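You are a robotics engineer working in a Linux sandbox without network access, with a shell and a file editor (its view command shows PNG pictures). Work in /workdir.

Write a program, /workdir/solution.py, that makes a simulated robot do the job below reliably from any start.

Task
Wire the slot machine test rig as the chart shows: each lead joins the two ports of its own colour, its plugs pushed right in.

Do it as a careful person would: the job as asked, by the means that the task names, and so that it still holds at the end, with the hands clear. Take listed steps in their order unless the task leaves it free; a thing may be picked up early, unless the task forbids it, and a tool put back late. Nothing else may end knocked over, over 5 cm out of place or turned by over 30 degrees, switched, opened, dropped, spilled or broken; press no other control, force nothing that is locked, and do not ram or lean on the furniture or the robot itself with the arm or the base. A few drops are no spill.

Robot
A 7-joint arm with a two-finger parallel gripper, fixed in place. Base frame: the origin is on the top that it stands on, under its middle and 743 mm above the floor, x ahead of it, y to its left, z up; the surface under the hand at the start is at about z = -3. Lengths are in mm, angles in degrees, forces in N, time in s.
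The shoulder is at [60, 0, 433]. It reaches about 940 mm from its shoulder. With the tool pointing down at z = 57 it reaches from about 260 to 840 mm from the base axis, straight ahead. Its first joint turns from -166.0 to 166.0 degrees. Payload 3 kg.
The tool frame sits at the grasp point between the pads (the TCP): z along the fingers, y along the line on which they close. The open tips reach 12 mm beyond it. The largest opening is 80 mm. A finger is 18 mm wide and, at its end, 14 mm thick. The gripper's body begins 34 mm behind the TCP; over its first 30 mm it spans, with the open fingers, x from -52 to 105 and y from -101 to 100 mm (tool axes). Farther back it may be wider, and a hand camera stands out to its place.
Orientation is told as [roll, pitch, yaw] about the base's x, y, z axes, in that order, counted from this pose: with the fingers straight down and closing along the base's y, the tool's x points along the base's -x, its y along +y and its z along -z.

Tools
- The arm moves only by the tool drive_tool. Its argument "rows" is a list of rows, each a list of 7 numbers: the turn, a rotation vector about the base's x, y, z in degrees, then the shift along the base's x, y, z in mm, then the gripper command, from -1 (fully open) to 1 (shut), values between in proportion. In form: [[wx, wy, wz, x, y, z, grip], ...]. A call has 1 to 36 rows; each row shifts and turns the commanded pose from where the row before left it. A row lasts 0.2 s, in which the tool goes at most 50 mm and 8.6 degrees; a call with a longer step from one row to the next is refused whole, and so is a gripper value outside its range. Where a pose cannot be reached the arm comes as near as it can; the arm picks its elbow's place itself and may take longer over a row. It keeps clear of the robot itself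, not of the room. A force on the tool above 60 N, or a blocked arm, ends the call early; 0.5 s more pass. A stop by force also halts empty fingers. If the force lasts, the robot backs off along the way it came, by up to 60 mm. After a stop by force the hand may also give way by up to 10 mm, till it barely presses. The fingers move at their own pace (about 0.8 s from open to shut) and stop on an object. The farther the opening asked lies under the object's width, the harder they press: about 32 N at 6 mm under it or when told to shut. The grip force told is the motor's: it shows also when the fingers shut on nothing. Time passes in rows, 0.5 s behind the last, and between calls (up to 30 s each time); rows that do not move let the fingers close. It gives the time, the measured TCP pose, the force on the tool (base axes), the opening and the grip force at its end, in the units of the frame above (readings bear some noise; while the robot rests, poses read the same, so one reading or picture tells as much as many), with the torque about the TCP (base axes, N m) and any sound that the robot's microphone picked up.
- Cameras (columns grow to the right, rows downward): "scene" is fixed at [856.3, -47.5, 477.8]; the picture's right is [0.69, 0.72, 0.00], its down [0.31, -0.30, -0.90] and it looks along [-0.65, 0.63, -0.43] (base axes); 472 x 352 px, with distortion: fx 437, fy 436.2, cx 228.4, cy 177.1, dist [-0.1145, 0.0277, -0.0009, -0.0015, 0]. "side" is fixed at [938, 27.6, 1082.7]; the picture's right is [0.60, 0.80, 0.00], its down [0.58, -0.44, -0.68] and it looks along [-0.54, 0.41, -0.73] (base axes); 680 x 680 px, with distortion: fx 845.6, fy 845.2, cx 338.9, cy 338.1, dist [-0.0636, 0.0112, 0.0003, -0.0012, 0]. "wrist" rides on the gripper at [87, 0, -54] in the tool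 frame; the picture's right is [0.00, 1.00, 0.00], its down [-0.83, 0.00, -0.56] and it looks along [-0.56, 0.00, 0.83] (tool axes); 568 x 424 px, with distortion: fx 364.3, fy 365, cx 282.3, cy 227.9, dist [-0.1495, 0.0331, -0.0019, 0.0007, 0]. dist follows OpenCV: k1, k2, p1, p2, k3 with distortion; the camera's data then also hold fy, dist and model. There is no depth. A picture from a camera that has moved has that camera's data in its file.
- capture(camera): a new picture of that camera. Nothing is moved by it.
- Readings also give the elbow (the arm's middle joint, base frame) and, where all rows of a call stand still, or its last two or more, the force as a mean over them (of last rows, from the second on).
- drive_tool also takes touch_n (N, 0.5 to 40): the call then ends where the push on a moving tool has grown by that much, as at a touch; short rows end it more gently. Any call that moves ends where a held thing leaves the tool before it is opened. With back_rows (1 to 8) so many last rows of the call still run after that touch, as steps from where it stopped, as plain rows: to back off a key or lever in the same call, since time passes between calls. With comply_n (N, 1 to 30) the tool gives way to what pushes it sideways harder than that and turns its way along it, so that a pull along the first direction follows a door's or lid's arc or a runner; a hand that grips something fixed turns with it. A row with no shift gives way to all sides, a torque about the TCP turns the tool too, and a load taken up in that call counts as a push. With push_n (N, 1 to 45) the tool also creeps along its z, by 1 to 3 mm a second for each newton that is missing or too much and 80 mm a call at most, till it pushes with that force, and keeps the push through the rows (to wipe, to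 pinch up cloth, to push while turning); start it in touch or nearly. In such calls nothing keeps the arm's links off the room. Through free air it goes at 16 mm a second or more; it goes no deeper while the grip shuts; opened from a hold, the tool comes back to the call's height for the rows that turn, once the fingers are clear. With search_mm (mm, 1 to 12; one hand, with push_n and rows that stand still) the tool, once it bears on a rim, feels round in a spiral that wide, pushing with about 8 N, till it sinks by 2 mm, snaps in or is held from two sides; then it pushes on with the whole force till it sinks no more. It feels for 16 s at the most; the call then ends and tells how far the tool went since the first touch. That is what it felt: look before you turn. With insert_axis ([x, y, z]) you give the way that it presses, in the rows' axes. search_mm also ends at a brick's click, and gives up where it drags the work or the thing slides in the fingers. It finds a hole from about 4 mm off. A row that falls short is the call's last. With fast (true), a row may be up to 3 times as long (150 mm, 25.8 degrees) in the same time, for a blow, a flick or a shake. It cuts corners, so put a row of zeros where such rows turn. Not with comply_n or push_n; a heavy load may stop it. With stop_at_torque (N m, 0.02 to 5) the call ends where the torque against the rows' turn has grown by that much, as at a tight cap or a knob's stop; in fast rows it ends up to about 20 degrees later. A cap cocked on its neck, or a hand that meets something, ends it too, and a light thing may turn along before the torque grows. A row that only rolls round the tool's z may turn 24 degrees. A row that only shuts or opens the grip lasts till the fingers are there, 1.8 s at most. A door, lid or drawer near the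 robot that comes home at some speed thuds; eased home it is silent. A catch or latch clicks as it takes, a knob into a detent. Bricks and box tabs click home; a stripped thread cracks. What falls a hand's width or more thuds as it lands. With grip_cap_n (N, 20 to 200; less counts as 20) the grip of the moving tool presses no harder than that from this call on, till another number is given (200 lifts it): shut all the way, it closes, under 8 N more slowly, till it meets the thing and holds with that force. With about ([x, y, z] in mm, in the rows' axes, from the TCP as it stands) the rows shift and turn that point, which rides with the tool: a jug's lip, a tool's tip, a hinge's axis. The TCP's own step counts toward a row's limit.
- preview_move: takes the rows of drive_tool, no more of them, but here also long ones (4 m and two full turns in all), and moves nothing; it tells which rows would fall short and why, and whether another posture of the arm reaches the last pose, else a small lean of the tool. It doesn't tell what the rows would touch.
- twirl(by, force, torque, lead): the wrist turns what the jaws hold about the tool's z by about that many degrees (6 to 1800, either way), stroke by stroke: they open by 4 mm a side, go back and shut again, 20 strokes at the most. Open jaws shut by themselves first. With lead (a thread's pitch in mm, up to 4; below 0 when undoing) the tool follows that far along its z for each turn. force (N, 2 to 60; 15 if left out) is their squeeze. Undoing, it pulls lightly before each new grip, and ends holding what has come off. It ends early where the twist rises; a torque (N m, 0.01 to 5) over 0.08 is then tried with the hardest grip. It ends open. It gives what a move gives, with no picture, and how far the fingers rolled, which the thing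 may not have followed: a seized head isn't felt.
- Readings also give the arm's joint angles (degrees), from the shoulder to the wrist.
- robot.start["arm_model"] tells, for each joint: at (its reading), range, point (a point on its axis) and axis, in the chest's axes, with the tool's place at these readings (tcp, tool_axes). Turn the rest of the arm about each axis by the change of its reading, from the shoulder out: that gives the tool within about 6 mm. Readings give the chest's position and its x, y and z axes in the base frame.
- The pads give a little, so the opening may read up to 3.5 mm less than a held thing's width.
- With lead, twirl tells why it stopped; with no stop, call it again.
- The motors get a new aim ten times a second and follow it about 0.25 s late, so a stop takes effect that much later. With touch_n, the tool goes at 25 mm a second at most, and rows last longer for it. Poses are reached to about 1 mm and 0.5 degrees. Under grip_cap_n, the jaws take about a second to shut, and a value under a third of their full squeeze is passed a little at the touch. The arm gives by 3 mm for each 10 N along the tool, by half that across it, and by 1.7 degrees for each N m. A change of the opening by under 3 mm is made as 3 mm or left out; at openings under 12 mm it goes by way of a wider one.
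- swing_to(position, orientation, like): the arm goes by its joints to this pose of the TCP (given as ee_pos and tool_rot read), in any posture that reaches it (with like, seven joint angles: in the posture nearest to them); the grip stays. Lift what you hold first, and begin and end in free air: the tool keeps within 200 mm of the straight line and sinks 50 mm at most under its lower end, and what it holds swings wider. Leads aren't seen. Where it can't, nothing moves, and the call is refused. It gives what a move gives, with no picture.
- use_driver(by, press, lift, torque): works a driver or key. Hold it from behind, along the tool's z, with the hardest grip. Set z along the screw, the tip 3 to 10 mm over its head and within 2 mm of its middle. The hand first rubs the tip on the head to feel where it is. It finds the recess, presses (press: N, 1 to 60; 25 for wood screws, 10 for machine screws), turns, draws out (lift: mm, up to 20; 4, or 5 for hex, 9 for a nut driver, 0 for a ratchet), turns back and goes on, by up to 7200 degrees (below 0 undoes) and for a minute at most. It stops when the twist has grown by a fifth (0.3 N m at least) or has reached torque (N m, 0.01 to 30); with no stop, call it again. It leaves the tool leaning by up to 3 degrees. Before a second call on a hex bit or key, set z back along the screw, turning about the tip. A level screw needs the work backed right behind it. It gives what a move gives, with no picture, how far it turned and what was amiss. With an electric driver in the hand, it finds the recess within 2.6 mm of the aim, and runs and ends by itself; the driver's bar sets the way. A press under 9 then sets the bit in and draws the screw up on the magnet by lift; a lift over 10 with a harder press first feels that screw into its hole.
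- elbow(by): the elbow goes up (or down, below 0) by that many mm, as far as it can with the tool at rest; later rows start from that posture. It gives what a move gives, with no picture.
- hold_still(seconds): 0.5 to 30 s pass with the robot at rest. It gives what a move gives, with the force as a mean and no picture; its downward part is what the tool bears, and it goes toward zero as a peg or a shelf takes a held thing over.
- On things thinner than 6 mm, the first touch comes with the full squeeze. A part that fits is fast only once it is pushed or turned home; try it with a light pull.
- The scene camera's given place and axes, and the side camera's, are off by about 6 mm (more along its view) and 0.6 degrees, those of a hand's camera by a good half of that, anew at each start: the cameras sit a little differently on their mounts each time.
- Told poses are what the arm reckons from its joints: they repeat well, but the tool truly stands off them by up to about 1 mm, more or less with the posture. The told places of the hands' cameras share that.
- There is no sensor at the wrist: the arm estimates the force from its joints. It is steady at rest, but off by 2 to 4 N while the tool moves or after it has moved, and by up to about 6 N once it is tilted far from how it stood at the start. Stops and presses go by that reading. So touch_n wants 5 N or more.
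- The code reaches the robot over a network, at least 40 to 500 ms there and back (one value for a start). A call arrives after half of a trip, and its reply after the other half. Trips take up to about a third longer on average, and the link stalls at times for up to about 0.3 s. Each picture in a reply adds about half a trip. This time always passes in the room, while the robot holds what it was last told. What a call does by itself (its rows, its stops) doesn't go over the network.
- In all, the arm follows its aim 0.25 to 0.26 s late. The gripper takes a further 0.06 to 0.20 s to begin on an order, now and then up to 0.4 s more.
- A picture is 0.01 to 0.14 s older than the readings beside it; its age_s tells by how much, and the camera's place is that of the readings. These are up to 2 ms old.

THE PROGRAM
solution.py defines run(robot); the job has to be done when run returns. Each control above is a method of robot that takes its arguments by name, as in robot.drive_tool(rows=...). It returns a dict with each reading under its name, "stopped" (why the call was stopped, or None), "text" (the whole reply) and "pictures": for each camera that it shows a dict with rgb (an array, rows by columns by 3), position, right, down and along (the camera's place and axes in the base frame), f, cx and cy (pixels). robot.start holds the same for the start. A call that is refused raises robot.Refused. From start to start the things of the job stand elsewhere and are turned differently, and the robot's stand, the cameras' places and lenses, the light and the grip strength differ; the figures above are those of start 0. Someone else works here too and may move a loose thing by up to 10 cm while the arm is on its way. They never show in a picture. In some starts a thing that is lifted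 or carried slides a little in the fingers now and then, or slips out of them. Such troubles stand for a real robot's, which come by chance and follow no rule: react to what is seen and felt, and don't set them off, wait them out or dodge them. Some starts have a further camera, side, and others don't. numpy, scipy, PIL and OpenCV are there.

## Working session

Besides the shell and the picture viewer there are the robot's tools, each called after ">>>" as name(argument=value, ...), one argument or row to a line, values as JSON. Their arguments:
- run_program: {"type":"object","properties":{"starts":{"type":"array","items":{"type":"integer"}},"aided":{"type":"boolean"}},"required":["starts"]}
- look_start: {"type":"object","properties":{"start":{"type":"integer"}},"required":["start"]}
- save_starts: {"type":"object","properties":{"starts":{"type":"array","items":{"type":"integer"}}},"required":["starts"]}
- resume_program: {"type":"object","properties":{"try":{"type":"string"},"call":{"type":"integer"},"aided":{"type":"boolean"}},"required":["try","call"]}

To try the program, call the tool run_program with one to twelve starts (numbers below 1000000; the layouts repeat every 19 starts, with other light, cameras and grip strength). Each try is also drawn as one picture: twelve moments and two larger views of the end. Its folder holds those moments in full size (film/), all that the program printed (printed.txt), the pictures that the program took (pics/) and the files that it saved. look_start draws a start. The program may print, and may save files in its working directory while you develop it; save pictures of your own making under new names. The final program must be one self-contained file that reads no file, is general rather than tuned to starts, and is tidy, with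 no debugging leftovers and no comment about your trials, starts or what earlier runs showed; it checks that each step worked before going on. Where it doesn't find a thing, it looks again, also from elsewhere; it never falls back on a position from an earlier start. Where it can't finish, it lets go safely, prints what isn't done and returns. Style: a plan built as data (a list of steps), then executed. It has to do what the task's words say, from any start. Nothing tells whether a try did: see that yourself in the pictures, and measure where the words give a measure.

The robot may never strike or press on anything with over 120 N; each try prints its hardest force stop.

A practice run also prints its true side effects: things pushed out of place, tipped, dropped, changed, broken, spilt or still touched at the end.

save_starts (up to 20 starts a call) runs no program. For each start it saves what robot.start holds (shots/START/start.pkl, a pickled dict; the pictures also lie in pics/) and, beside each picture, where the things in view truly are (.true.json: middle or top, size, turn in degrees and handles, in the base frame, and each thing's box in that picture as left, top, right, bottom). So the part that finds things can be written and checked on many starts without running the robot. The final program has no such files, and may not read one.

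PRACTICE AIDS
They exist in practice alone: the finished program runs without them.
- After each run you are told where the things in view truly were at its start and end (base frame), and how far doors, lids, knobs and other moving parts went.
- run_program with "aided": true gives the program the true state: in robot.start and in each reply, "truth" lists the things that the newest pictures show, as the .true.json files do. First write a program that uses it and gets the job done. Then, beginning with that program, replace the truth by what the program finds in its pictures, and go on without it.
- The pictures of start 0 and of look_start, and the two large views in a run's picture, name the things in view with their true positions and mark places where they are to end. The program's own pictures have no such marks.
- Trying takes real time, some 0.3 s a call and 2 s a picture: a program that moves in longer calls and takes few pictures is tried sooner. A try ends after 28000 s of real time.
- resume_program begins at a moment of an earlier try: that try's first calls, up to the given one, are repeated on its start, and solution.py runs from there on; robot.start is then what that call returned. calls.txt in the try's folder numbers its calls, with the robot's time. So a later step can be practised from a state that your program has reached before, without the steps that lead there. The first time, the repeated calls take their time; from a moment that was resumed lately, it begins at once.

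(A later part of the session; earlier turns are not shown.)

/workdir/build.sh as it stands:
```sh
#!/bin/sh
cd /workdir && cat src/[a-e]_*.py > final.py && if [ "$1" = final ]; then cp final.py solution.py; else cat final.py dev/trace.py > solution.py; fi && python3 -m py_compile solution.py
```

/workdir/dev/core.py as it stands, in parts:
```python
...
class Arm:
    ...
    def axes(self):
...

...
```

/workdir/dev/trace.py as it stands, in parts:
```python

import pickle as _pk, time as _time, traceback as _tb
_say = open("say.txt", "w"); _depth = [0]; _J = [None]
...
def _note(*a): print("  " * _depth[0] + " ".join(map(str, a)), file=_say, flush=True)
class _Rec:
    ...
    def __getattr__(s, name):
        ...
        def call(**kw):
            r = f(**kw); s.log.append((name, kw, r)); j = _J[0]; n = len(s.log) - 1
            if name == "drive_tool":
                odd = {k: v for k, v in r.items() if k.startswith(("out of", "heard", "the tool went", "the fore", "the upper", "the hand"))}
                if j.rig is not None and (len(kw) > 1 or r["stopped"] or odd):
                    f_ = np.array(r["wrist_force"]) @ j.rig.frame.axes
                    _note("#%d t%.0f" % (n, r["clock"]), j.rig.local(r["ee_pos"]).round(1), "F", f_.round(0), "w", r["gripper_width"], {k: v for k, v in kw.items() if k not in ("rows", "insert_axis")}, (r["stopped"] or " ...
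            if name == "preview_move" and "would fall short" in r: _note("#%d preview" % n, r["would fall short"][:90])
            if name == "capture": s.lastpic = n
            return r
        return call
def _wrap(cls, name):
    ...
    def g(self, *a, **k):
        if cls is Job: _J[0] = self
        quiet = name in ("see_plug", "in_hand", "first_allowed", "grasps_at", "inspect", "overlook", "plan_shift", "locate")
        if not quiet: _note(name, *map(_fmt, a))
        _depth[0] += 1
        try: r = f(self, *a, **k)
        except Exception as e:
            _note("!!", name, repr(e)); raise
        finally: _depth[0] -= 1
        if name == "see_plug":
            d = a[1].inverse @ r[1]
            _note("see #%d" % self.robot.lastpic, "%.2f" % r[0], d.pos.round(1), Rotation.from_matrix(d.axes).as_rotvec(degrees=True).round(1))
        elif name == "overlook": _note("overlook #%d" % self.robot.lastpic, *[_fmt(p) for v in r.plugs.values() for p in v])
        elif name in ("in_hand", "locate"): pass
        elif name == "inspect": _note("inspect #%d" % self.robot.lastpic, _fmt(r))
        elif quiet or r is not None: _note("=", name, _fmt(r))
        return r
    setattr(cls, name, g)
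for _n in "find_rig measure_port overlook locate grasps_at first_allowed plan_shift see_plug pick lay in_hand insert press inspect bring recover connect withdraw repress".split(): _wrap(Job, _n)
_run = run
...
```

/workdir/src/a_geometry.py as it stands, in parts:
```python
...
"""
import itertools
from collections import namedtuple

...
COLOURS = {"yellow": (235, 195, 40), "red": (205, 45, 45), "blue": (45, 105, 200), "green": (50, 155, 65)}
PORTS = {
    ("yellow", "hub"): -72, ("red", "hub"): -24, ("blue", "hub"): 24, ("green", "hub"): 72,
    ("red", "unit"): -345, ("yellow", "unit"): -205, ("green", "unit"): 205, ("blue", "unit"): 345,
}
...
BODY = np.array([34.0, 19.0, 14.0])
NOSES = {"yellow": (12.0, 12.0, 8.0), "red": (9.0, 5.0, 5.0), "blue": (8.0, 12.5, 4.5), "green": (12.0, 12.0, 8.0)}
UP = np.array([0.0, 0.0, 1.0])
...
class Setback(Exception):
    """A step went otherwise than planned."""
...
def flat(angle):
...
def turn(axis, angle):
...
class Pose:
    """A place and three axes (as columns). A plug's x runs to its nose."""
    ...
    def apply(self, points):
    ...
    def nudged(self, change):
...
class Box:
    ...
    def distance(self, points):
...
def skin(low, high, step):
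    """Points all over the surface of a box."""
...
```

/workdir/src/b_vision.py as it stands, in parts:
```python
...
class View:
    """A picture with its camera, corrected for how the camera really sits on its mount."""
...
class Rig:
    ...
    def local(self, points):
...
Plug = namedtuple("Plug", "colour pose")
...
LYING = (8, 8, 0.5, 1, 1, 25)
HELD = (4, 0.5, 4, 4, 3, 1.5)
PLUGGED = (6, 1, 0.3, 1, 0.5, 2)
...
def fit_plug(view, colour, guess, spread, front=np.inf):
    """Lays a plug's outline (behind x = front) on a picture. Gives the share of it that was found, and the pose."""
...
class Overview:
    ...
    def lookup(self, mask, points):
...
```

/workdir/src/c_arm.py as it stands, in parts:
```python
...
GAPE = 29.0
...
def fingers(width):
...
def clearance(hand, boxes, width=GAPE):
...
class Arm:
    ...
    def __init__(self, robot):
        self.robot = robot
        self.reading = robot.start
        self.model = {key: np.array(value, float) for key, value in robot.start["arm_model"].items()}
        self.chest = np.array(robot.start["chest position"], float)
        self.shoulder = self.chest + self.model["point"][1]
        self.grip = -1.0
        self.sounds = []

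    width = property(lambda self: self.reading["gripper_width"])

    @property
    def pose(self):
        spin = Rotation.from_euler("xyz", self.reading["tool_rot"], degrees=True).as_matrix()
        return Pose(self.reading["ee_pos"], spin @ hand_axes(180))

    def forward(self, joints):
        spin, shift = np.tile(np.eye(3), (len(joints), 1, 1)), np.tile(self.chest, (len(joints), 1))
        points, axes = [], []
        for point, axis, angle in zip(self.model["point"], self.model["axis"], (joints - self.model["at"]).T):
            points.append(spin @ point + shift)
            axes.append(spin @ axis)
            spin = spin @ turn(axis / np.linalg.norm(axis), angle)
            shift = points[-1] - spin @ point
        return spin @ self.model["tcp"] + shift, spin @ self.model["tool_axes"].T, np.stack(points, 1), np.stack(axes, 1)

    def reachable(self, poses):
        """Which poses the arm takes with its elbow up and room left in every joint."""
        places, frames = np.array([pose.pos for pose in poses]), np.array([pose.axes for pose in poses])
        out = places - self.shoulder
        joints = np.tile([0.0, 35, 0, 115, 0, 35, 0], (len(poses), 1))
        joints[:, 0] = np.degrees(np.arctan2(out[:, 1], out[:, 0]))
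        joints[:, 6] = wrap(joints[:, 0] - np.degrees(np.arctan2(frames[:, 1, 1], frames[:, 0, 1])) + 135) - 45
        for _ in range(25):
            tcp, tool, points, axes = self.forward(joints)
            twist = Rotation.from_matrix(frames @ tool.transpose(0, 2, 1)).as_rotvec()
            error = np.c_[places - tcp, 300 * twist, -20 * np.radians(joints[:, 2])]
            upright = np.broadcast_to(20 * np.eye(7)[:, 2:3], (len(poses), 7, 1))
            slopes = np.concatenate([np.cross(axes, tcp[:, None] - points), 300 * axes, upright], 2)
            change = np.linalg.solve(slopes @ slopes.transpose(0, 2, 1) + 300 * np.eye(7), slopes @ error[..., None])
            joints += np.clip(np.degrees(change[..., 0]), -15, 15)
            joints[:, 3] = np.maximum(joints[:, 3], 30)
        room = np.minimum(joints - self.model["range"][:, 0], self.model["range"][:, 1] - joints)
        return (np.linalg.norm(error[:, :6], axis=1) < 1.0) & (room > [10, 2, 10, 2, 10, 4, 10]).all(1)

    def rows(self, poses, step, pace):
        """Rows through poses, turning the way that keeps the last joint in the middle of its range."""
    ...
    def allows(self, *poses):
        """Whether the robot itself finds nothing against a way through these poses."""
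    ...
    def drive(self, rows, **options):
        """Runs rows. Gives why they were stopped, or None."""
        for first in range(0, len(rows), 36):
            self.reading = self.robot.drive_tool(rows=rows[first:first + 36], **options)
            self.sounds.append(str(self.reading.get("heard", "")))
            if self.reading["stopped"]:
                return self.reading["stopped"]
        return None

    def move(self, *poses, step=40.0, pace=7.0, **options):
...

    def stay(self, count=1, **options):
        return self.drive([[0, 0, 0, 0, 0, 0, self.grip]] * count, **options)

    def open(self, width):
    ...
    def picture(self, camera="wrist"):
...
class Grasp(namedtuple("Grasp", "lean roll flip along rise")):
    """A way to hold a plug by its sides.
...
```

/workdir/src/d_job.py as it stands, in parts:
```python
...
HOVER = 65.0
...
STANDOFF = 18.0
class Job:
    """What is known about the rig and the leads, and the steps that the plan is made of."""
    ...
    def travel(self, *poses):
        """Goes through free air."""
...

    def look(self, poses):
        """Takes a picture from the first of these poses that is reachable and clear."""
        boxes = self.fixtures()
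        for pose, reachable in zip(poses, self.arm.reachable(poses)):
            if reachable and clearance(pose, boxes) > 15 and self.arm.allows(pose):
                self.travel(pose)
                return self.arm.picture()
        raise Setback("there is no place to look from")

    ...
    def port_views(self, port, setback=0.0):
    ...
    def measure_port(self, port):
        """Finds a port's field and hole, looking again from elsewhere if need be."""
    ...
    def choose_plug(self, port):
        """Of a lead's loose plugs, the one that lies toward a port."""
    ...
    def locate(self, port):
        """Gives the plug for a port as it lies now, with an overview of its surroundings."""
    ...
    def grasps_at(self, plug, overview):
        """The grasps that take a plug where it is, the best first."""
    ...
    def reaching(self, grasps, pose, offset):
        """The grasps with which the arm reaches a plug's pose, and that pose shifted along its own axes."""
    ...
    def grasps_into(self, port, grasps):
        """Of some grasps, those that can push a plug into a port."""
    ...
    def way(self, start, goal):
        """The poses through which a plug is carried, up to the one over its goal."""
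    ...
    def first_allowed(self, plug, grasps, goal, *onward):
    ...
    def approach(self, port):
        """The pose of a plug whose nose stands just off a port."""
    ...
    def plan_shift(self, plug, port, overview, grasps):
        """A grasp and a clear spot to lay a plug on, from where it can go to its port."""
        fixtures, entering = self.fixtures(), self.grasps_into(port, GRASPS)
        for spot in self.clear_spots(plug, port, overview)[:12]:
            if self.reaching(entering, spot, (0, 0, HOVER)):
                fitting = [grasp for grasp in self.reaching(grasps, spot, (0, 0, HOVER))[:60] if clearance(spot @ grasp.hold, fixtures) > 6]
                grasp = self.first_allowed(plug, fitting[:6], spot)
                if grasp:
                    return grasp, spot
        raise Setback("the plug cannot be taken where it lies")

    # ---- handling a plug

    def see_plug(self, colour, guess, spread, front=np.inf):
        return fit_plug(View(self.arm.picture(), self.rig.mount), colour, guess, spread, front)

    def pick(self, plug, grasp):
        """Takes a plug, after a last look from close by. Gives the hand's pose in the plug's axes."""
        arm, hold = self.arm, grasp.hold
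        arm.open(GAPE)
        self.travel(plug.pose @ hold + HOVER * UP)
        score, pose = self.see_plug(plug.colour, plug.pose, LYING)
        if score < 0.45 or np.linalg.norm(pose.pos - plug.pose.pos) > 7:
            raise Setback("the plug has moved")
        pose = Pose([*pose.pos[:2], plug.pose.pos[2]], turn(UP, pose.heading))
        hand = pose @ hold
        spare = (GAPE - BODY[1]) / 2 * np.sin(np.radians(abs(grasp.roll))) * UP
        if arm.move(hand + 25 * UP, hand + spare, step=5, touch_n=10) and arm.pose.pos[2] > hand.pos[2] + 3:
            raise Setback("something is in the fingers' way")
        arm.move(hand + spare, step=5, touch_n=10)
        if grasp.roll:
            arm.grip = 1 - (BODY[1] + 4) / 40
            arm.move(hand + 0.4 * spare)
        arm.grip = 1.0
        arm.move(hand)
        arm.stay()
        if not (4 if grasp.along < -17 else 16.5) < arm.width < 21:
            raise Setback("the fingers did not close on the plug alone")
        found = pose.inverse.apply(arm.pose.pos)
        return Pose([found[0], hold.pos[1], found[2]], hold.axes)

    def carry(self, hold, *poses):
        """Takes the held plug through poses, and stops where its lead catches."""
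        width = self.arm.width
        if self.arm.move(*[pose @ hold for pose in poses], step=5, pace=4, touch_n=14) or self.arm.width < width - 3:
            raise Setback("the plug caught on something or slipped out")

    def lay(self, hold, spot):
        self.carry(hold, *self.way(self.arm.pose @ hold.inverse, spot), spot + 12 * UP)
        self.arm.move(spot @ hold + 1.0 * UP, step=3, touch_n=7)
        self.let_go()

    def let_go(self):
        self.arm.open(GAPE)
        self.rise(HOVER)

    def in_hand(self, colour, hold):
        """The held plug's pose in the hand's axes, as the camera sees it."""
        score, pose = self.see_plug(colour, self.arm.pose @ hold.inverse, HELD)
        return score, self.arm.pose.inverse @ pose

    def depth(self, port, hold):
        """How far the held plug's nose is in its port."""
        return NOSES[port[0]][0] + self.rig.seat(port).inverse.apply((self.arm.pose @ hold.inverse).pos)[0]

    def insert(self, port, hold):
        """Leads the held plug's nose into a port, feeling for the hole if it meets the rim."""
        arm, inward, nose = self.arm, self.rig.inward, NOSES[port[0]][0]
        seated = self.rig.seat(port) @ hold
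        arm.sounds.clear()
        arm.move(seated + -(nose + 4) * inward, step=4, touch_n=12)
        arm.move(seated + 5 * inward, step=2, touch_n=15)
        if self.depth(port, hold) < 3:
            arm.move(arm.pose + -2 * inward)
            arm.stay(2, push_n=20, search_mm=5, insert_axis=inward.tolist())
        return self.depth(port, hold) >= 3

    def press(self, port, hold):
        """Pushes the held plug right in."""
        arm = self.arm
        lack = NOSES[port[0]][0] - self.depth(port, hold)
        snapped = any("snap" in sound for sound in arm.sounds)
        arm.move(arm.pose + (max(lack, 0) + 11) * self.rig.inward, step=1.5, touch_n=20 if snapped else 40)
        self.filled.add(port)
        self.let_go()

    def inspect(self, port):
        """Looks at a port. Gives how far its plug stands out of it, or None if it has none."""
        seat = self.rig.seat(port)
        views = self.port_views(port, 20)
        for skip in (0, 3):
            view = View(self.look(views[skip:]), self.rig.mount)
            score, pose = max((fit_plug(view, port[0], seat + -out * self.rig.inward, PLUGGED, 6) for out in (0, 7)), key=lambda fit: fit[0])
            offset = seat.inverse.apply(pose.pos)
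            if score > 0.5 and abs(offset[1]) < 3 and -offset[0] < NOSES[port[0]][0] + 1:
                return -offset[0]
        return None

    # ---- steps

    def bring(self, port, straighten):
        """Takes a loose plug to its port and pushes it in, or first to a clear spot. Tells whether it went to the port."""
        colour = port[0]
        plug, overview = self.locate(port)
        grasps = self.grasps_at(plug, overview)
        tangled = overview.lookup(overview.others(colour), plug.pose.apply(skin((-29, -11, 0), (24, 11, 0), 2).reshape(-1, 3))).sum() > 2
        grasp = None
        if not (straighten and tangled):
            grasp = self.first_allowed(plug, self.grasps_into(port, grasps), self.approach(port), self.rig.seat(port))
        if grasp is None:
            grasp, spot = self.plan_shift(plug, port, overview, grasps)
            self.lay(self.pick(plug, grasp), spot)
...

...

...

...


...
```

```bash
cd /workdir && cat runs/012*/say.txt; echo; cat runs/013*/say.txt
```

```text
back       t73 depth -17.5 y,z [ 0.6 -0.6] rot [0.  0.  0.2] F [-1. -1.  0.] [0. 0. 0.]  
near       t76 depth -2.0 y,z [-0.2  0.1] rot [0.  0.  0.2] F [-2. -1. -1.] [0. 0. 0.]  
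comply     t80 depth 6.7 y,z [-0.6  1.4] rot [ 0.1  2.9 -0.5] F [ -5. -32.  -2.] [0. 0. 0.]  
relax      t81 depth 6.7 y,z [-0.6  1.4] rot [ 0.1  2.9 -0.5] F [ -5. -32.  -2.] [ -5. -32.  -2.]  
back       t83 depth 0.0 y,z [-0.6 -1.3] rot [ 0.2 -1.7  0.8] F [-0. -2. -0.] [0. 0. 0.]  
near       t86 depth -1.7 y,z [ 0.2 -0.7] rot [-0.1  0.  -0.1] F [-0. -0. -1.] [0. 0. 0.]  
push       t88 depth 11.8 y,z [-0.5  0.8] rot [-0.5  1.9 -0.3] F [ -1. -40. -12.] [ -0. -28.  -9.] snap 
relax      t89 depth 11.8 y,z [-0.5  0.8] rot [-0.5  1.9 -0.2] F [ -1. -40. -12.] [ -1. -40. -12.]  
back       t92 depth 11.3 y,z [-0.7 -1.1] rot [ 0.  -2.   0.3] F [ 4. 24.  7.] [0. 0. 0.]  
near       t94 depth -25.2 y,z [2.3 1.6] rot [ 0.1  2.4 -0.8] F [-1. -0.  0.] [0. 0. 0.] pop 
search     t100 depth 6.3 y,z [0.4 2.2] rot [-0.1  5.6 -2.2] F [-1. -3.  2.] [ -1. -10.  -0.]  in row 2: it sank and bears again, or is held from t
relax      t101 depth 6.3 y,z [0.4 2.2] rot [-0.2  5.6 -2.2] F [ 0. -3.  0.] [ 1. -3.  1.]  
back       t103 depth -17.8 y,z [-0.8  0.4] rot [ 0.1 -0.  -0.1] F [-2. -1.  0.] [0. 0. 0.]  
near       t106 depth -1.6 y,z [0.5 0.4] rot [0.1 0.  0.4] F [-3. -1.  0.] [0. 0. 0.]  
touch      t109 depth 5.2 y,z [-0.7  0.1] rot [-0.3  0.2  0.2] F [-1.  5.  2.] [0. 0. 0.]  in row 7: the force on the tool changed by as much a
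slant      t112 depth 7.0 y,z [-0.4  0.5] rot [-0.6  1.4 -0.4] F [ -3. -22.  -2.] [0. 0. 0.]  
relax      t113 depth 7.0 y,z [-0.4  0.5] rot [-0.6  1.4 -0.4] F [ -3. -22.  -1.] [ -3. -22.  -1.]  
back       t114 depth -7.1 y,z [ 0.4 -2.4] rot [ 0.5 -1.4  0.4] F [-2.  0.  1.] [0. 0. 0.]  
near       t117 depth -2.3 y,z [-0.8  0.6] rot [ 0. -0. -0.] F [-2. -1.  0.] [0. 0. 0.]  
comply1    t121 depth 6.8 y,z [-0.5  1. ] rot [1.  3.5 0.2] F [ -1. -33.  -1.] [0. 0. 0.]  
relax      t122 depth 7.0 y,z [-0.5  0.9] rot [1.1 3.6 0.2] F [ -1. -33.  -0.] [ -1. -33.  -0.]  
back       t124 depth 6.7 y,z [-0.9 -1.5] rot [ 0.7 -2.6  1.4] F [ 1. 21. 15.] [0. 0. 0.]  
near       t127 depth -1.4 y,z [-0.2 -0.2] rot [-0.1 -0.1  0. ] F [-1. -1.  0.] [0. 0. 0.]  
plain      t131 depth 11.6 y,z [-0.5 -0.6] rot [-0.3  1.4 -0.1] F [ -2. -25.  -9.] [0. 0. 0.] snap 
relax      t132 depth 11.6 y,z [-0.5 -0.6] rot [-0.3  1.4 -0. ] F [ -2. -25.  -9.] [ -2. -25.  -9.]  

back       t455 depth 43.9 y,z [-40.1  27.7] rot [-0.4 -4.5  1.4] F [-0. -2. -0.] [0. 0. 0.]  in row 3: the force on the tool passed its limit at 
near       t460 depth 35.1 y,z [-34.9  28.3] rot [-2.  -3.7  1.2] F [0. 2. 3.] [0. 0. 0.]  in row 2: the force on the tool passed its limit at 
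comply     t467 depth 14.2 y,z [13.4 17.3] rot [ 1.7 -0.5  0.6] F [ 0. -1.  1.] [0. 0. 0.]  
relax      t468 depth 14.2 y,z [13.2 17.4] rot [ 1.7 -0.5  0.6] F [ 0. -1.  1.] [ 0. -1.  1.]  
back       t470 depth -18.5 y,z [ 0.1 -0.1] rot [0.2 0.2 0.1] F [-2. -0. -1.] [0. 0. 0.]  
near       t473 depth -1.6 y,z [-0.6 -0.4] rot [-0.1 -0.1 -0.2] F [-0. -1. -1.] [0. 0. 0.]  
push       t476 depth 16.7 y,z [-0.4  1.2] rot [-0.4  1.9 -0.2] F [  8. -41.  -9.] [  5. -25.  -5.]  
relax      t477 depth 16.7 y,z [-0.4  1.2] rot [-0.4  1.9 -0.2] F [  8. -41.  -9.] [  8. -41.  -9.]  
back       t479 depth -3.0 y,z [ 0.1 -1. ] rot [ 0.3 -2.1  0.3] F [ 0. -0.  1.] [0. 0. 0.]  
near       t482 depth -2.3 y,z [-0.4 -0. ] rot [0.2 0.2 0.3] F [-0. -2. -0.] [0. 0. 0.]  
search     t500 depth 16.7 y,z [-3.5 -1.1] rot [-2.9  0.4  0.2] F [-14.  -7.   5.] [-2. -8. -0.]  
relax      t501 depth 16.7 y,z [-3.5 -1.1] rot [-2.9  0.4  0.2] F [-15.  -7.   4.] [-15.  -7.   5.]  
back       t504 depth -13.0 y,z [-4.9 -2. ] rot [-0.1 -0.3  0. ] F [-1.  0.  1.] [0. 0. 0.]  
near       t506 depth -2.0 y,z [ 0.  -0.1] rot [ 0.   0.4 -0. ] F [-0. -1.  0.] [0. 0. 0.]  
touch      t509 depth 12.4 y,z [-0.7 -0.2] rot [ 0.3 -0.  -0. ] F [-1. -2. -0.] [0. 0. 0.]  
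slant      t512 depth 16.5 y,z [-0.5  0.1] rot [ 0.   1.1 -0. ] F [  4. -28.  -4.] [0. 0. 0.]  
relax      t513 depth 16.5 y,z [-0.6  0.2] rot [-0.1  1.1  0. ] F [  4. -28.  -4.] [  4. -28.  -4.]  
back       t515 depth -6.5 y,z [-1.1 -1.9] rot [ 0.1 -1.1 -0.2] F [-1. -0. -2.] [0. 0. 0.]  
near       t518 depth -2.9 y,z [0.3 0.1] rot [-0.  -0.2 -0.2] F [-2. -1. -2.] [0. 0. 0.]  
comply1    t521 depth 16.5 y,z [-1.1  1.4] rot [ 1.8  0.2 -0.4] F [-1. -8. -2.] [0. 0. 0.]  
relax      t522 depth 16.5 y,z [-1.1  1.4] rot [ 1.9  0.2 -0.3] F [-1. -8. -2.] [-1. -8. -2.]  
back       t524 depth -15.3 y,z [-0.6  0.6] rot [ 0.2 -0.2 -0.2] F [-1.  0.  1.] [0. 0. 0.]  
near       t528 depth -2.1 y,z [0.1 0.6] rot [-0.1  0.2  0.3] F [-1. -1.  2.] [0. 0. 0.]  
plain      t531 depth 16.5 y,z [0.  0.4] rot [ 0.2  0.1 -0.1] F [ -0. -10.  -1.] [0. 0. 0.]  
relax      t532 depth 16.5 y,z [0.  0.4] rot [ 0.2  0.2 -0.1] F [ -0. -10.  -0.] [ -0. -10.  -1.]  
```

```bash
cd /workdir && python3 - <<'E'
s=open('src/c_arm.py').read()
s=s.replace('''    width = property(lambda self: self.reading["gripper_width"])
''','''    width = property(lambda self: self.reading["gripper_width"])
    force = property(lambda self: np.array(self.reading["wrist_force"], float))
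''')
s=s.replace('''        self.sounds = []
''','''        self.snapped = False
''').replace('''            self.sounds.append(str(self.reading.get("heard", "")))
''','''            self.snapped |= "snap" in str(self.reading.get("heard", ""))
''')
s=s.replace('''    def stay(self''','''    def shift(self, by):
        """Moves the arm's aim, which lies ahead of the tool while it pushes."""
        count = int(np.linalg.norm(by) / 5) + 1
        return self.drive([[0, 0, 0, *(by / count).tolist(), self.grip]] * count)

    def stay(self''')
a=s.index("    @property\n    def firm(self)")
s=s[:a]+'''    @property
    def by_relief(self):
        return self.along < -BODY[0] / 2

    @property
    def firm(self):
        """Whether it keeps the plug level and bears the push into a port."""
        lean, roll = np.sin(np.radians([abs(self.lean), abs(self.roll)]))
        return -10 <= self.along <= 4 and 34 * roll + 9 * lean + self.rise < 12.5

    @property
    def cost(self):
        lean = abs(self.lean - 22) / 12 if not self.roll else 1.5 + abs(self.lean) / 6
        return lean + abs(self.roll) / 2.5 + 5 * self.flip + abs(self.along + 4) / 4 + 0.4 * self.rise + 6 * self.by_relief


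def all_grasps():
    grasps = []
    for lean, roll, flip in itertools.product((-12, 0, 6, 14, 22, 30, 38), (0, 4, 8, 12, 15, 18, 21), (0, 1)):
        relief = -round(BODY[0] / 2 + 11 + 12 * max(np.sin(np.radians(lean)), 0))
        for side, along, rise in itertools.product({roll, -roll}, (-4, -9, 2, 9, -14, relief), (0, 4.5)):
            if not rise or (roll < 8 and along != relief):
                grasps.append(Grasp(lean, side, flip, along, rise))
    return sorted(grasps, key=lambda grasp: grasp.cost)


GRASPS = all_grasps()
'''
s=s.replace('''    @property
    def hold(self):''','''    @property
    @functools.cache
    def hold(self):''')
open('src/c_arm.py','w').write(s)
s=open('src/a_geometry.py').read()
s=s.replace("import itertools\n","import functools\nimport itertools\n")
open('src/a_geometry.py','w').write(s)
s=open('src/b_vision.py').read()
s=s.replace("HELD = (4, 0.5, 4, 4, 3, 1.5)","HELD = (5, 1.5, 4, 6, 7, 1.5)")
open('src/b_vision.py','w').write(s)

s=open('src/d_job.py').read()
a=s.index("    # ---- handling a plug")
s=s[:a]+'''    # ---- handling a plug

    def take(self, hand, grasp):
        """Comes down on a plug from above and closes the fingers on it."""
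        arm = self.arm
        spare = (GAPE - BODY[1]) / 2 * np.sin(np.radians(abs(grasp.roll))) * UP
        arm.move(hand + 25 * UP, hand + spare, step=5, touch_n=10)
        if arm.pose.pos[2] > (hand + spare).pos[2] + 3:
            raise Setback("something is in the fingers' way")
        if grasp.roll:
            arm.move(hand + spare, step=5, touch_n=10)
            arm.grip = 1 - (BODY[1] + 4) / 40
            arm.move(hand + 0.4 * spare)
        arm.grip = 1.0
        arm.move(hand)
        arm.stay()
        if not (3 if grasp.by_relief else 12) < arm.width < 21:
            raise Setback("the fingers did not close on the plug alone")

    def pick(self, plug, grasp):
        """Takes a loose plug, after a last look from close by. Gives the hand's pose in the plug's axes."""
        arm, hold = self.arm, grasp.hold
        arm.open(GAPE)
        self.travel(plug.pose @ hold + HOVER * UP)
        score, pose = fit_plug(self.view(), plug.colour, plug.pose, LYING)
        if score < 0.45 or np.linalg.norm(pose.pos - plug.pose.pos) > 7:
            raise Setback("the plug has moved")
        pose = Pose([*pose.pos[:2], self.rig.table + BODY[2] / 2], turn(UP, pose.heading))
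        self.take(pose @ hold, grasp)
        found = pose.inverse.apply(arm.pose.pos)
        return Pose([found[0], hold.pos[1], found[2]], hold.axes)

    def carry(self, hold, *poses):
        """Takes the held plug through poses, and stops where it catches or slips out."""
        if self.arm.move(*[pose @ hold for pose in poses], step=5, pace=4, touch_n=14) or self.arm.width < 3:
            raise Setback("the plug caught on something or slipped out")

    def lay(self, hold, spot):
        self.carry(hold, *self.way(self.arm.pose @ hold.inverse, spot), spot + 20 * UP)
        self.arm.move(spot @ hold + UP, step=3, touch_n=7)
        self.let_go()

    def let_go(self):
        self.arm.open(GAPE)
        self.rise(HOVER)

    def check_hold(self, port, hold):
        """Sees how the plug really sits in the fingers. Gives the hand's pose in its axes, if that still does for the port."""
        view, expected = self.view(), self.arm.pose @ hold.inverse
        score, pose = fit_plug(view, port[0], expected, HELD)
        if score < 0.8:
            guesses = [expected.nudged(np.array([x, 0, z, 0, pitch, 0])) for x in (-7, 0, 7) for z in (0, -5) for pitch in (-12, 0, 12)]
            score, pose = max(((score + 0.1, pose), *(fit_plug(view, port[0], guess, HELD) for guess in guesses)), key=lambda fit: fit[0])
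        hold = pose.inverse @ self.arm.pose
        seated = self.rig.seat(port) @ hold
        if score < 0.6 or clearance(seated, self.fixtures(), BODY[1]) < 1 or not self.arm.allows(self.approach(port) @ hold, seated):
            raise Setback("the plug sits badly in the fingers")
        return hold

    def lack(self, port, hold):
        """How far the held plug is from being right in."""
        return -self.rig.seat(port).inverse.apply((self.arm.pose @ hold.inverse).pos)[0]

    def push(self, port, hold):
        """Pushes ever harder till the plug snaps in, giving way sideways, then eases off. Tells whether it went in."""
        arm, inward = self.arm, self.rig.inward
        aim = arm.pose.pos
        for _ in range(16):
            push = -arm.force @ inward
            limit = 18 if arm.snapped else 50
            if push > limit or self.lack(port, hold) < -4:
                break
            step = np.clip((limit + 4 - push) / 6, 1, 5) * inward + 0.15 * (arm.force + push * inward)
            aim = aim + step
            if arm.shift(step):
                aim = arm.pose.pos
                break
        inside = arm.snapped or self.lack(port, hold) < 1.5
        arm.shift(0.9 * (arm.pose.pos - aim))
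        return inside

    def insert(self, port, hold):
        """Puts the held plug into its port, feeling for the hole where the nose meets the rim."""
        arm, inward, nose = self.arm, self.rig.inward, NOSES[port[0]][0]
        for attempt in range(3):
            hold = self.check_hold(port, hold)
            seated = self.rig.seat(port) @ hold
            arm.snapped = False
            self.carry(hold, self.approach(port), self.rig.seat(port) + -(nose + 5) * inward)
            arm.move(seated + 3 * inward, step=2, touch_n=12)
            if not arm.snapped and (attempt or self.lack(port, hold) > 10):
                arm.move(arm.pose + -2 * inward)
                arm.stay(2, push_n=20, search_mm=3 + attempt, insert_axis=inward.tolist())
            if self.lack(port, hold) < 10 and self.push(port, hold):
                return
            arm.move(arm.pose + -(nose + STANDOFF - self.lack(port, hold)) * inward, step=4)
        raise Setback("the plug did not go in")

    def push_from_behind(self, port, gap):
        """Pushes home a plug that stands out of its port, with the fingers behind its body."""
        seat, fixtures = self.rig.seat(port), self.fixtures()[:-0 or None]
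        others = [box for box in fixtures if box.distance(seat.pos) > 15]
        for grasp in self.reaching([grasp for grasp in GRASPS if grasp.by_relief], seat, (-gap, 0, HOVER)):
            hand = seat @ grasp.hold + -gap * self.rig.inward
            if clearance(seat @ grasp.hold, others) > 3 and self.arm.allows(hand + HOVER * UP, hand):
                self.travel(hand + HOVER * UP)
                self.take(hand, grasp)
                self.arm.snapped = False
                self.push(port, grasp.hold + 3 * flat(0))
                return self.let_go()
        raise Setback("the plug cannot be reached from behind")

    def inspect(self, port):
        """Looks at a port. Gives how far its plug stands out of it, or None if it has none."""
        seat = self.rig.seat(port)
        views = self.port_views(port, 20)
        for skip in (0, 3):
            view = View(self.look(views[skip:]), self.rig.mount)
            fits = [fit_plug(view, port[0], seat + -out * self.rig.inward, PLUGGED, 6) for out in (0, 6)]
            score, pose = max(fits, key=lambda fit: fit[0])
            offset = seat.inverse.apply(pose.pos)
            if score > 0.5 and abs(offset[1]) < 3 and -4 < -offset[0] < NOSES[port[0]][0] + 1:
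                return -offset[0]
        return None

    def recover(self):
        """Lays down whatever is held, away from the faces, and lifts the hand."""
        arm = self.arm
        if self.rig is None:
            return
        if arm.grip == 1 and arm.width > 3:
            lowest = arm.pose.apply(fingers(arm.width))[:, 2].min() - self.rig.table
            if lowest > 10:
                arm.move(arm.pose + -max(self.rig.local(arm.pose.pos)[1] + 100, 0) * self.rig.inward, step=5, touch_n=20)
                arm.move(arm.pose + (2 - lowest) * UP, step=4, touch_n=8)
        self.let_go()

    # ---- wiring

    def plan_direct(self, plug, port, overview, grasps, choosy):
        """A grasp that takes a plug straight to its port. While choosy, only a good one, of a plug that lies free."""
        entering = self.grasps_into(port, GRASPS)
        usable = set(entering)
        if choosy:
            footprint = plug.pose.apply(skin((-29, -11, 0), (24, 11, 0), 2))
            if not entering or overview.lookup(overview.others(plug.colour), footprint).sum() > 4:
                return None
            usable = {grasp for grasp in entering if grasp.cost < entering[0].cost + 3.2}
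        return self.first_allowed(plug, [grasp for grasp in grasps if grasp in usable], self.approach(port), self.rig.seat(port))

    def bring(self, port):
        """Takes a loose plug to its port and pushes it in, by way of a clear spot where it lies badly."""
        colour = port[0]
        for shifts in range(3):
            plug, overview = self.locate(port)
            grasps = self.grasps_at(plug, overview)
            grasp, spot = self.plan_direct(plug, port, overview, grasps, shifts == 0), None
            if grasp is None:
                grasp, spot = self.plan_shift(plug, port, overview, grasps)
            if grasp is None:
                grasp = self.plan_direct(plug, port, overview, grasps, False)
            if grasp is None:
                break
            hold = self.pick(plug, grasp)
            rest = [other for other in self.loose[colour] if other is not plug]
            if spot is None:
                self.carry(hold, *self.way(plug.pose, self.approach(port)), self.approach(port))
                self.loose[colour] = rest + [Plug(colour, self.rig.seat(port) + -70 * self.rig.inward + -23 * UP)]
                self.insert(port, hold)
                self.loose[colour] = rest
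                self.filled.add(port)
                return self.let_go()
            self.lay(hold, spot)
            self.loose[colour] = rest + [Plug(colour, spot)]
        raise Setback("the plug cannot be taken where it lies")

    def connect(self, port):
        """Sees to it that a port has its plug, right in."""
        if port not in self.measured:
            self.measure_port(port)
        self.home.discard(port)
        if port not in self.filled:
            self.bring(port)
        gap = self.inspect(port)
        if gap is not None and gap > 1.8:
            self.push_from_behind(port, gap)
            gap = self.inspect(port)
        if gap is None:
            self.filled.discard(port)
        if gap is None or gap > 1.8:
            raise Setback("the plug is not right in")
        self.home.add(port)

    def withdraw(self):
        self.let_go()
        self.rise(150)

    def port_order(self):
        """The ports, lead by lead, such that few loose plugs end up under a lead that is already wired."""
        places = {colour: [self.rig.local(plug.pose.pos) for plug in plugs] for colour, plugs in self.loose.items()}

        def trouble(first, later):
            left, right = sorted((PORTS[first, "hub"], PORTS[first, "unit"]))
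            short = right - left < 200
            buried = sum(left - 25 < u < right + 25 and n > (-140 if short else -190) for u, n, _ in places[later])
            crowded = sum(np.linalg.norm(a - b) < 45 for a in places[first] for b in places[later])
            return buried * (2 if short else 1) + 0.4 * crowded + 0.01 * (right - left) / 100

        def nearness(port):
            return self.rig.local(self.choose_plug(port).pose.pos)[1] if self.loose[port[0]] else 0

        leads = min(itertools.permutations(COLOURS), key=lambda order: sum(trouble(*pair) for pair in itertools.combinations(order, 2)))
        return [port for colour in leads for port in sorted(((colour, "hub"), (colour, "unit")), key=nearness)]
'''
s=s.replace('''        raise Setback("the plug cannot be taken where it lies")

    # ---- handling''','''        return None, None

    # ---- handling''')
s=s.replace("self.fixtures()[:-0 or None]","self.fixtures()")
s=s.replace('''    def look(self, poses):''','''    def view(self):
        return View(self.arm.picture(), self.rig.mount)

    def look(self, poses):''')
open('src/d_job.py','w').write(s)
open('src/e_plan.py','w').write('''

# ---------------------------------------------------------------- the plan

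Step = namedtuple("Step", "action args tries")

SURVEY = [
    Step("find_rig", (), 2),
    Step("measure_hub", (0, 55, 220, 25), 1),
    Step("measure_hub", (-35, 45, 220, 22), 1),
    Step("measure_hub", (0, 5, 200, 20), 1),
    Step("measure_hub", (50, 45, 220, 22), 1),
    *[Step("measure_port", ((colour, "unit"),), 1) for colour in ("yellow", "red", "green", "blue")],
    *[Step("scan", (u,), 1) for u in (250, 0, -250)],
]


def wiring_plan(ports):
    """Every port is connected, then all are gone over twice more: each look mends what it finds amiss."""
    return [Step("connect", (port,), tries) for tries in (4, 4) for port in ports]


def execute(job, plan):
    for step in plan:
        for _ in range(step.tries):
            try:
                getattr(job, step.action)(*step.args)
                break
            except (Setback, job.robot.Refused):
                job.recover()
        if job.rig is None:
            return


def run(robot):
    job = Job(robot)
    execute(job, SURVEY)
    if job.rig is not None:
        execute(job, wiring_plan(job.port_order()))
        job.withdraw()
    undone = [f"{colour} plug at the {kind}" for colour, kind in PORTS if (colour, kind) not in job.home]
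    print("Not done: " + ", ".join(undone) if undone else "All eight plugs are in.")
''')
s=open('dev/trace.py').read()
s=s.replace('''("see_plug", "in_hand", "first_allowed", "grasps_at", "inspect", "overlook", "plan_shift", "locate")''','''("check_hold", "inspect", "overlook", "plan_shift", "locate", "port_order")''')
a=s.index('        if name == "see_plug":'); b=s.index('        elif name == "overlook"')
s=s[:a]+'''        if name == "check_hold":
            d = a[1] @ r.inverse
            _note("hold #%d" % self.robot.lastpic, d.pos.round(1), Rotation.from_matrix(d.axes).as_rotvec(degrees=True).round(1))
'''+s[b:]
s=s.replace('''"find_rig measure_port overlook locate grasps_at first_allowed plan_shift see_plug pick lay in_hand insert press inspect bring recover connect withdraw repress"''','''"find_rig overlook locate plan_shift pick lay check_hold insert push inspect recover connect withdraw push_from_behind port_order"''')
s=s.replace('''if j.rig is not None and (len(kw) > 1 or r["stopped"] or odd):''','''if j.rig is not None and (r["stopped"] or odd or sys._getframe(3).f_code.co_name == "push"):''').replace("import pickle as _pk,","import sys, pickle as _pk,")
s=s.replace('''(r["stopped"] or "")[8:75]''','''("TOUCH" if "as much as was asked" in (r["stopped"] or "") else (r["stopped"] or "")[8:75])''')
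s=s.replace('''            if name == "preview_move"''','''            if name == "capture": s.lastpic = n
            if name == "preview_move"''')
open('dev/trace.py','w').write(s)
E
./build.sh
```

```text
(no output)
```

>>> run_program(
  starts=[9],
  aided=true,
)

```text
start 9: the program ran to its end; ended at 1620 s after 1015 calls; force stops 0; side effects: none; picture: runs/014_start9/film.png
truly, at the start (base frame, mm): red lead middle [190.0, -470.0, -1.0]; red plug middle [348.0, -461.0, 6.0], turned -15.0 degrees; red plug middle [91.0, -299.0, 6.0], turned -7.0 degrees; yellow lead middle [209.0, -426.0, 1.0]; yellow plug middle [278.0, -406.0, 6.0], turned -24.0 degrees; yellow plug middle [221.0, -334.0, 6.0], turned -40.0 degrees; green lead middle [544.0, -493.0, 1.0]; green plug middle [509.0, -429.0, 6.0], turned -2.0 degrees; green plug middle [623.0, -434.0, 6.0], turned -62.0 degrees; blue lead middle [538.0, -529.0, 1.0]; blue plug middle [387.0, -398.0, 6.0], turned 18.0 degrees; blue plug middle [720.0, -488.0, 6.0], turned -27.0 degrees
truly, at the end (base frame, mm): red lead middle [213.0, -372.0, 11.0]; red plug middle [390.0, -320.0, 28.0], turned -12.0 degrees; red plug middle [75.0, -258.0, 30.0], turned -12.0 degrees; yellow lead middle [267.0, -361.0, 23.0]; yellow plug middle [343.0, -309.0, 28.0], turned -12.0 degrees; yellow plug middle [213.0, -283.0, 29.0], turned -11.0 degrees; green lead middle [532.0, -413.0, 18.0]; green plug middle [485.0, -337.0, 28.0], turned -10.0 degrees; green plug middle [615.0, -363.0, 29.0], turned -12.0 degrees; blue lead middle [557.0, -462.0, 5.0]; blue plug middle [438.0, -330.0, 28.0], turned -10.0 degrees; blue plug middle [740.0, -431.0, 6.0], turned -27.0 degrees;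 salami baguette middle [-183.0, -273.0, 21.0], turned -6.0 degrees; serving board middle [-174.0, -229.0, 4.0], turned -11.0 degrees; courgette baguette middle [-165.0, -183.0, 21.0], turned -14.0 degrees
truly, parts that move: white pizza box inner wall turns from 90 (shut) to 0 (open) degrees: 0 at the start, 0 to 0 on the way, 0 at the end
Not done: blue plug at the unit
```

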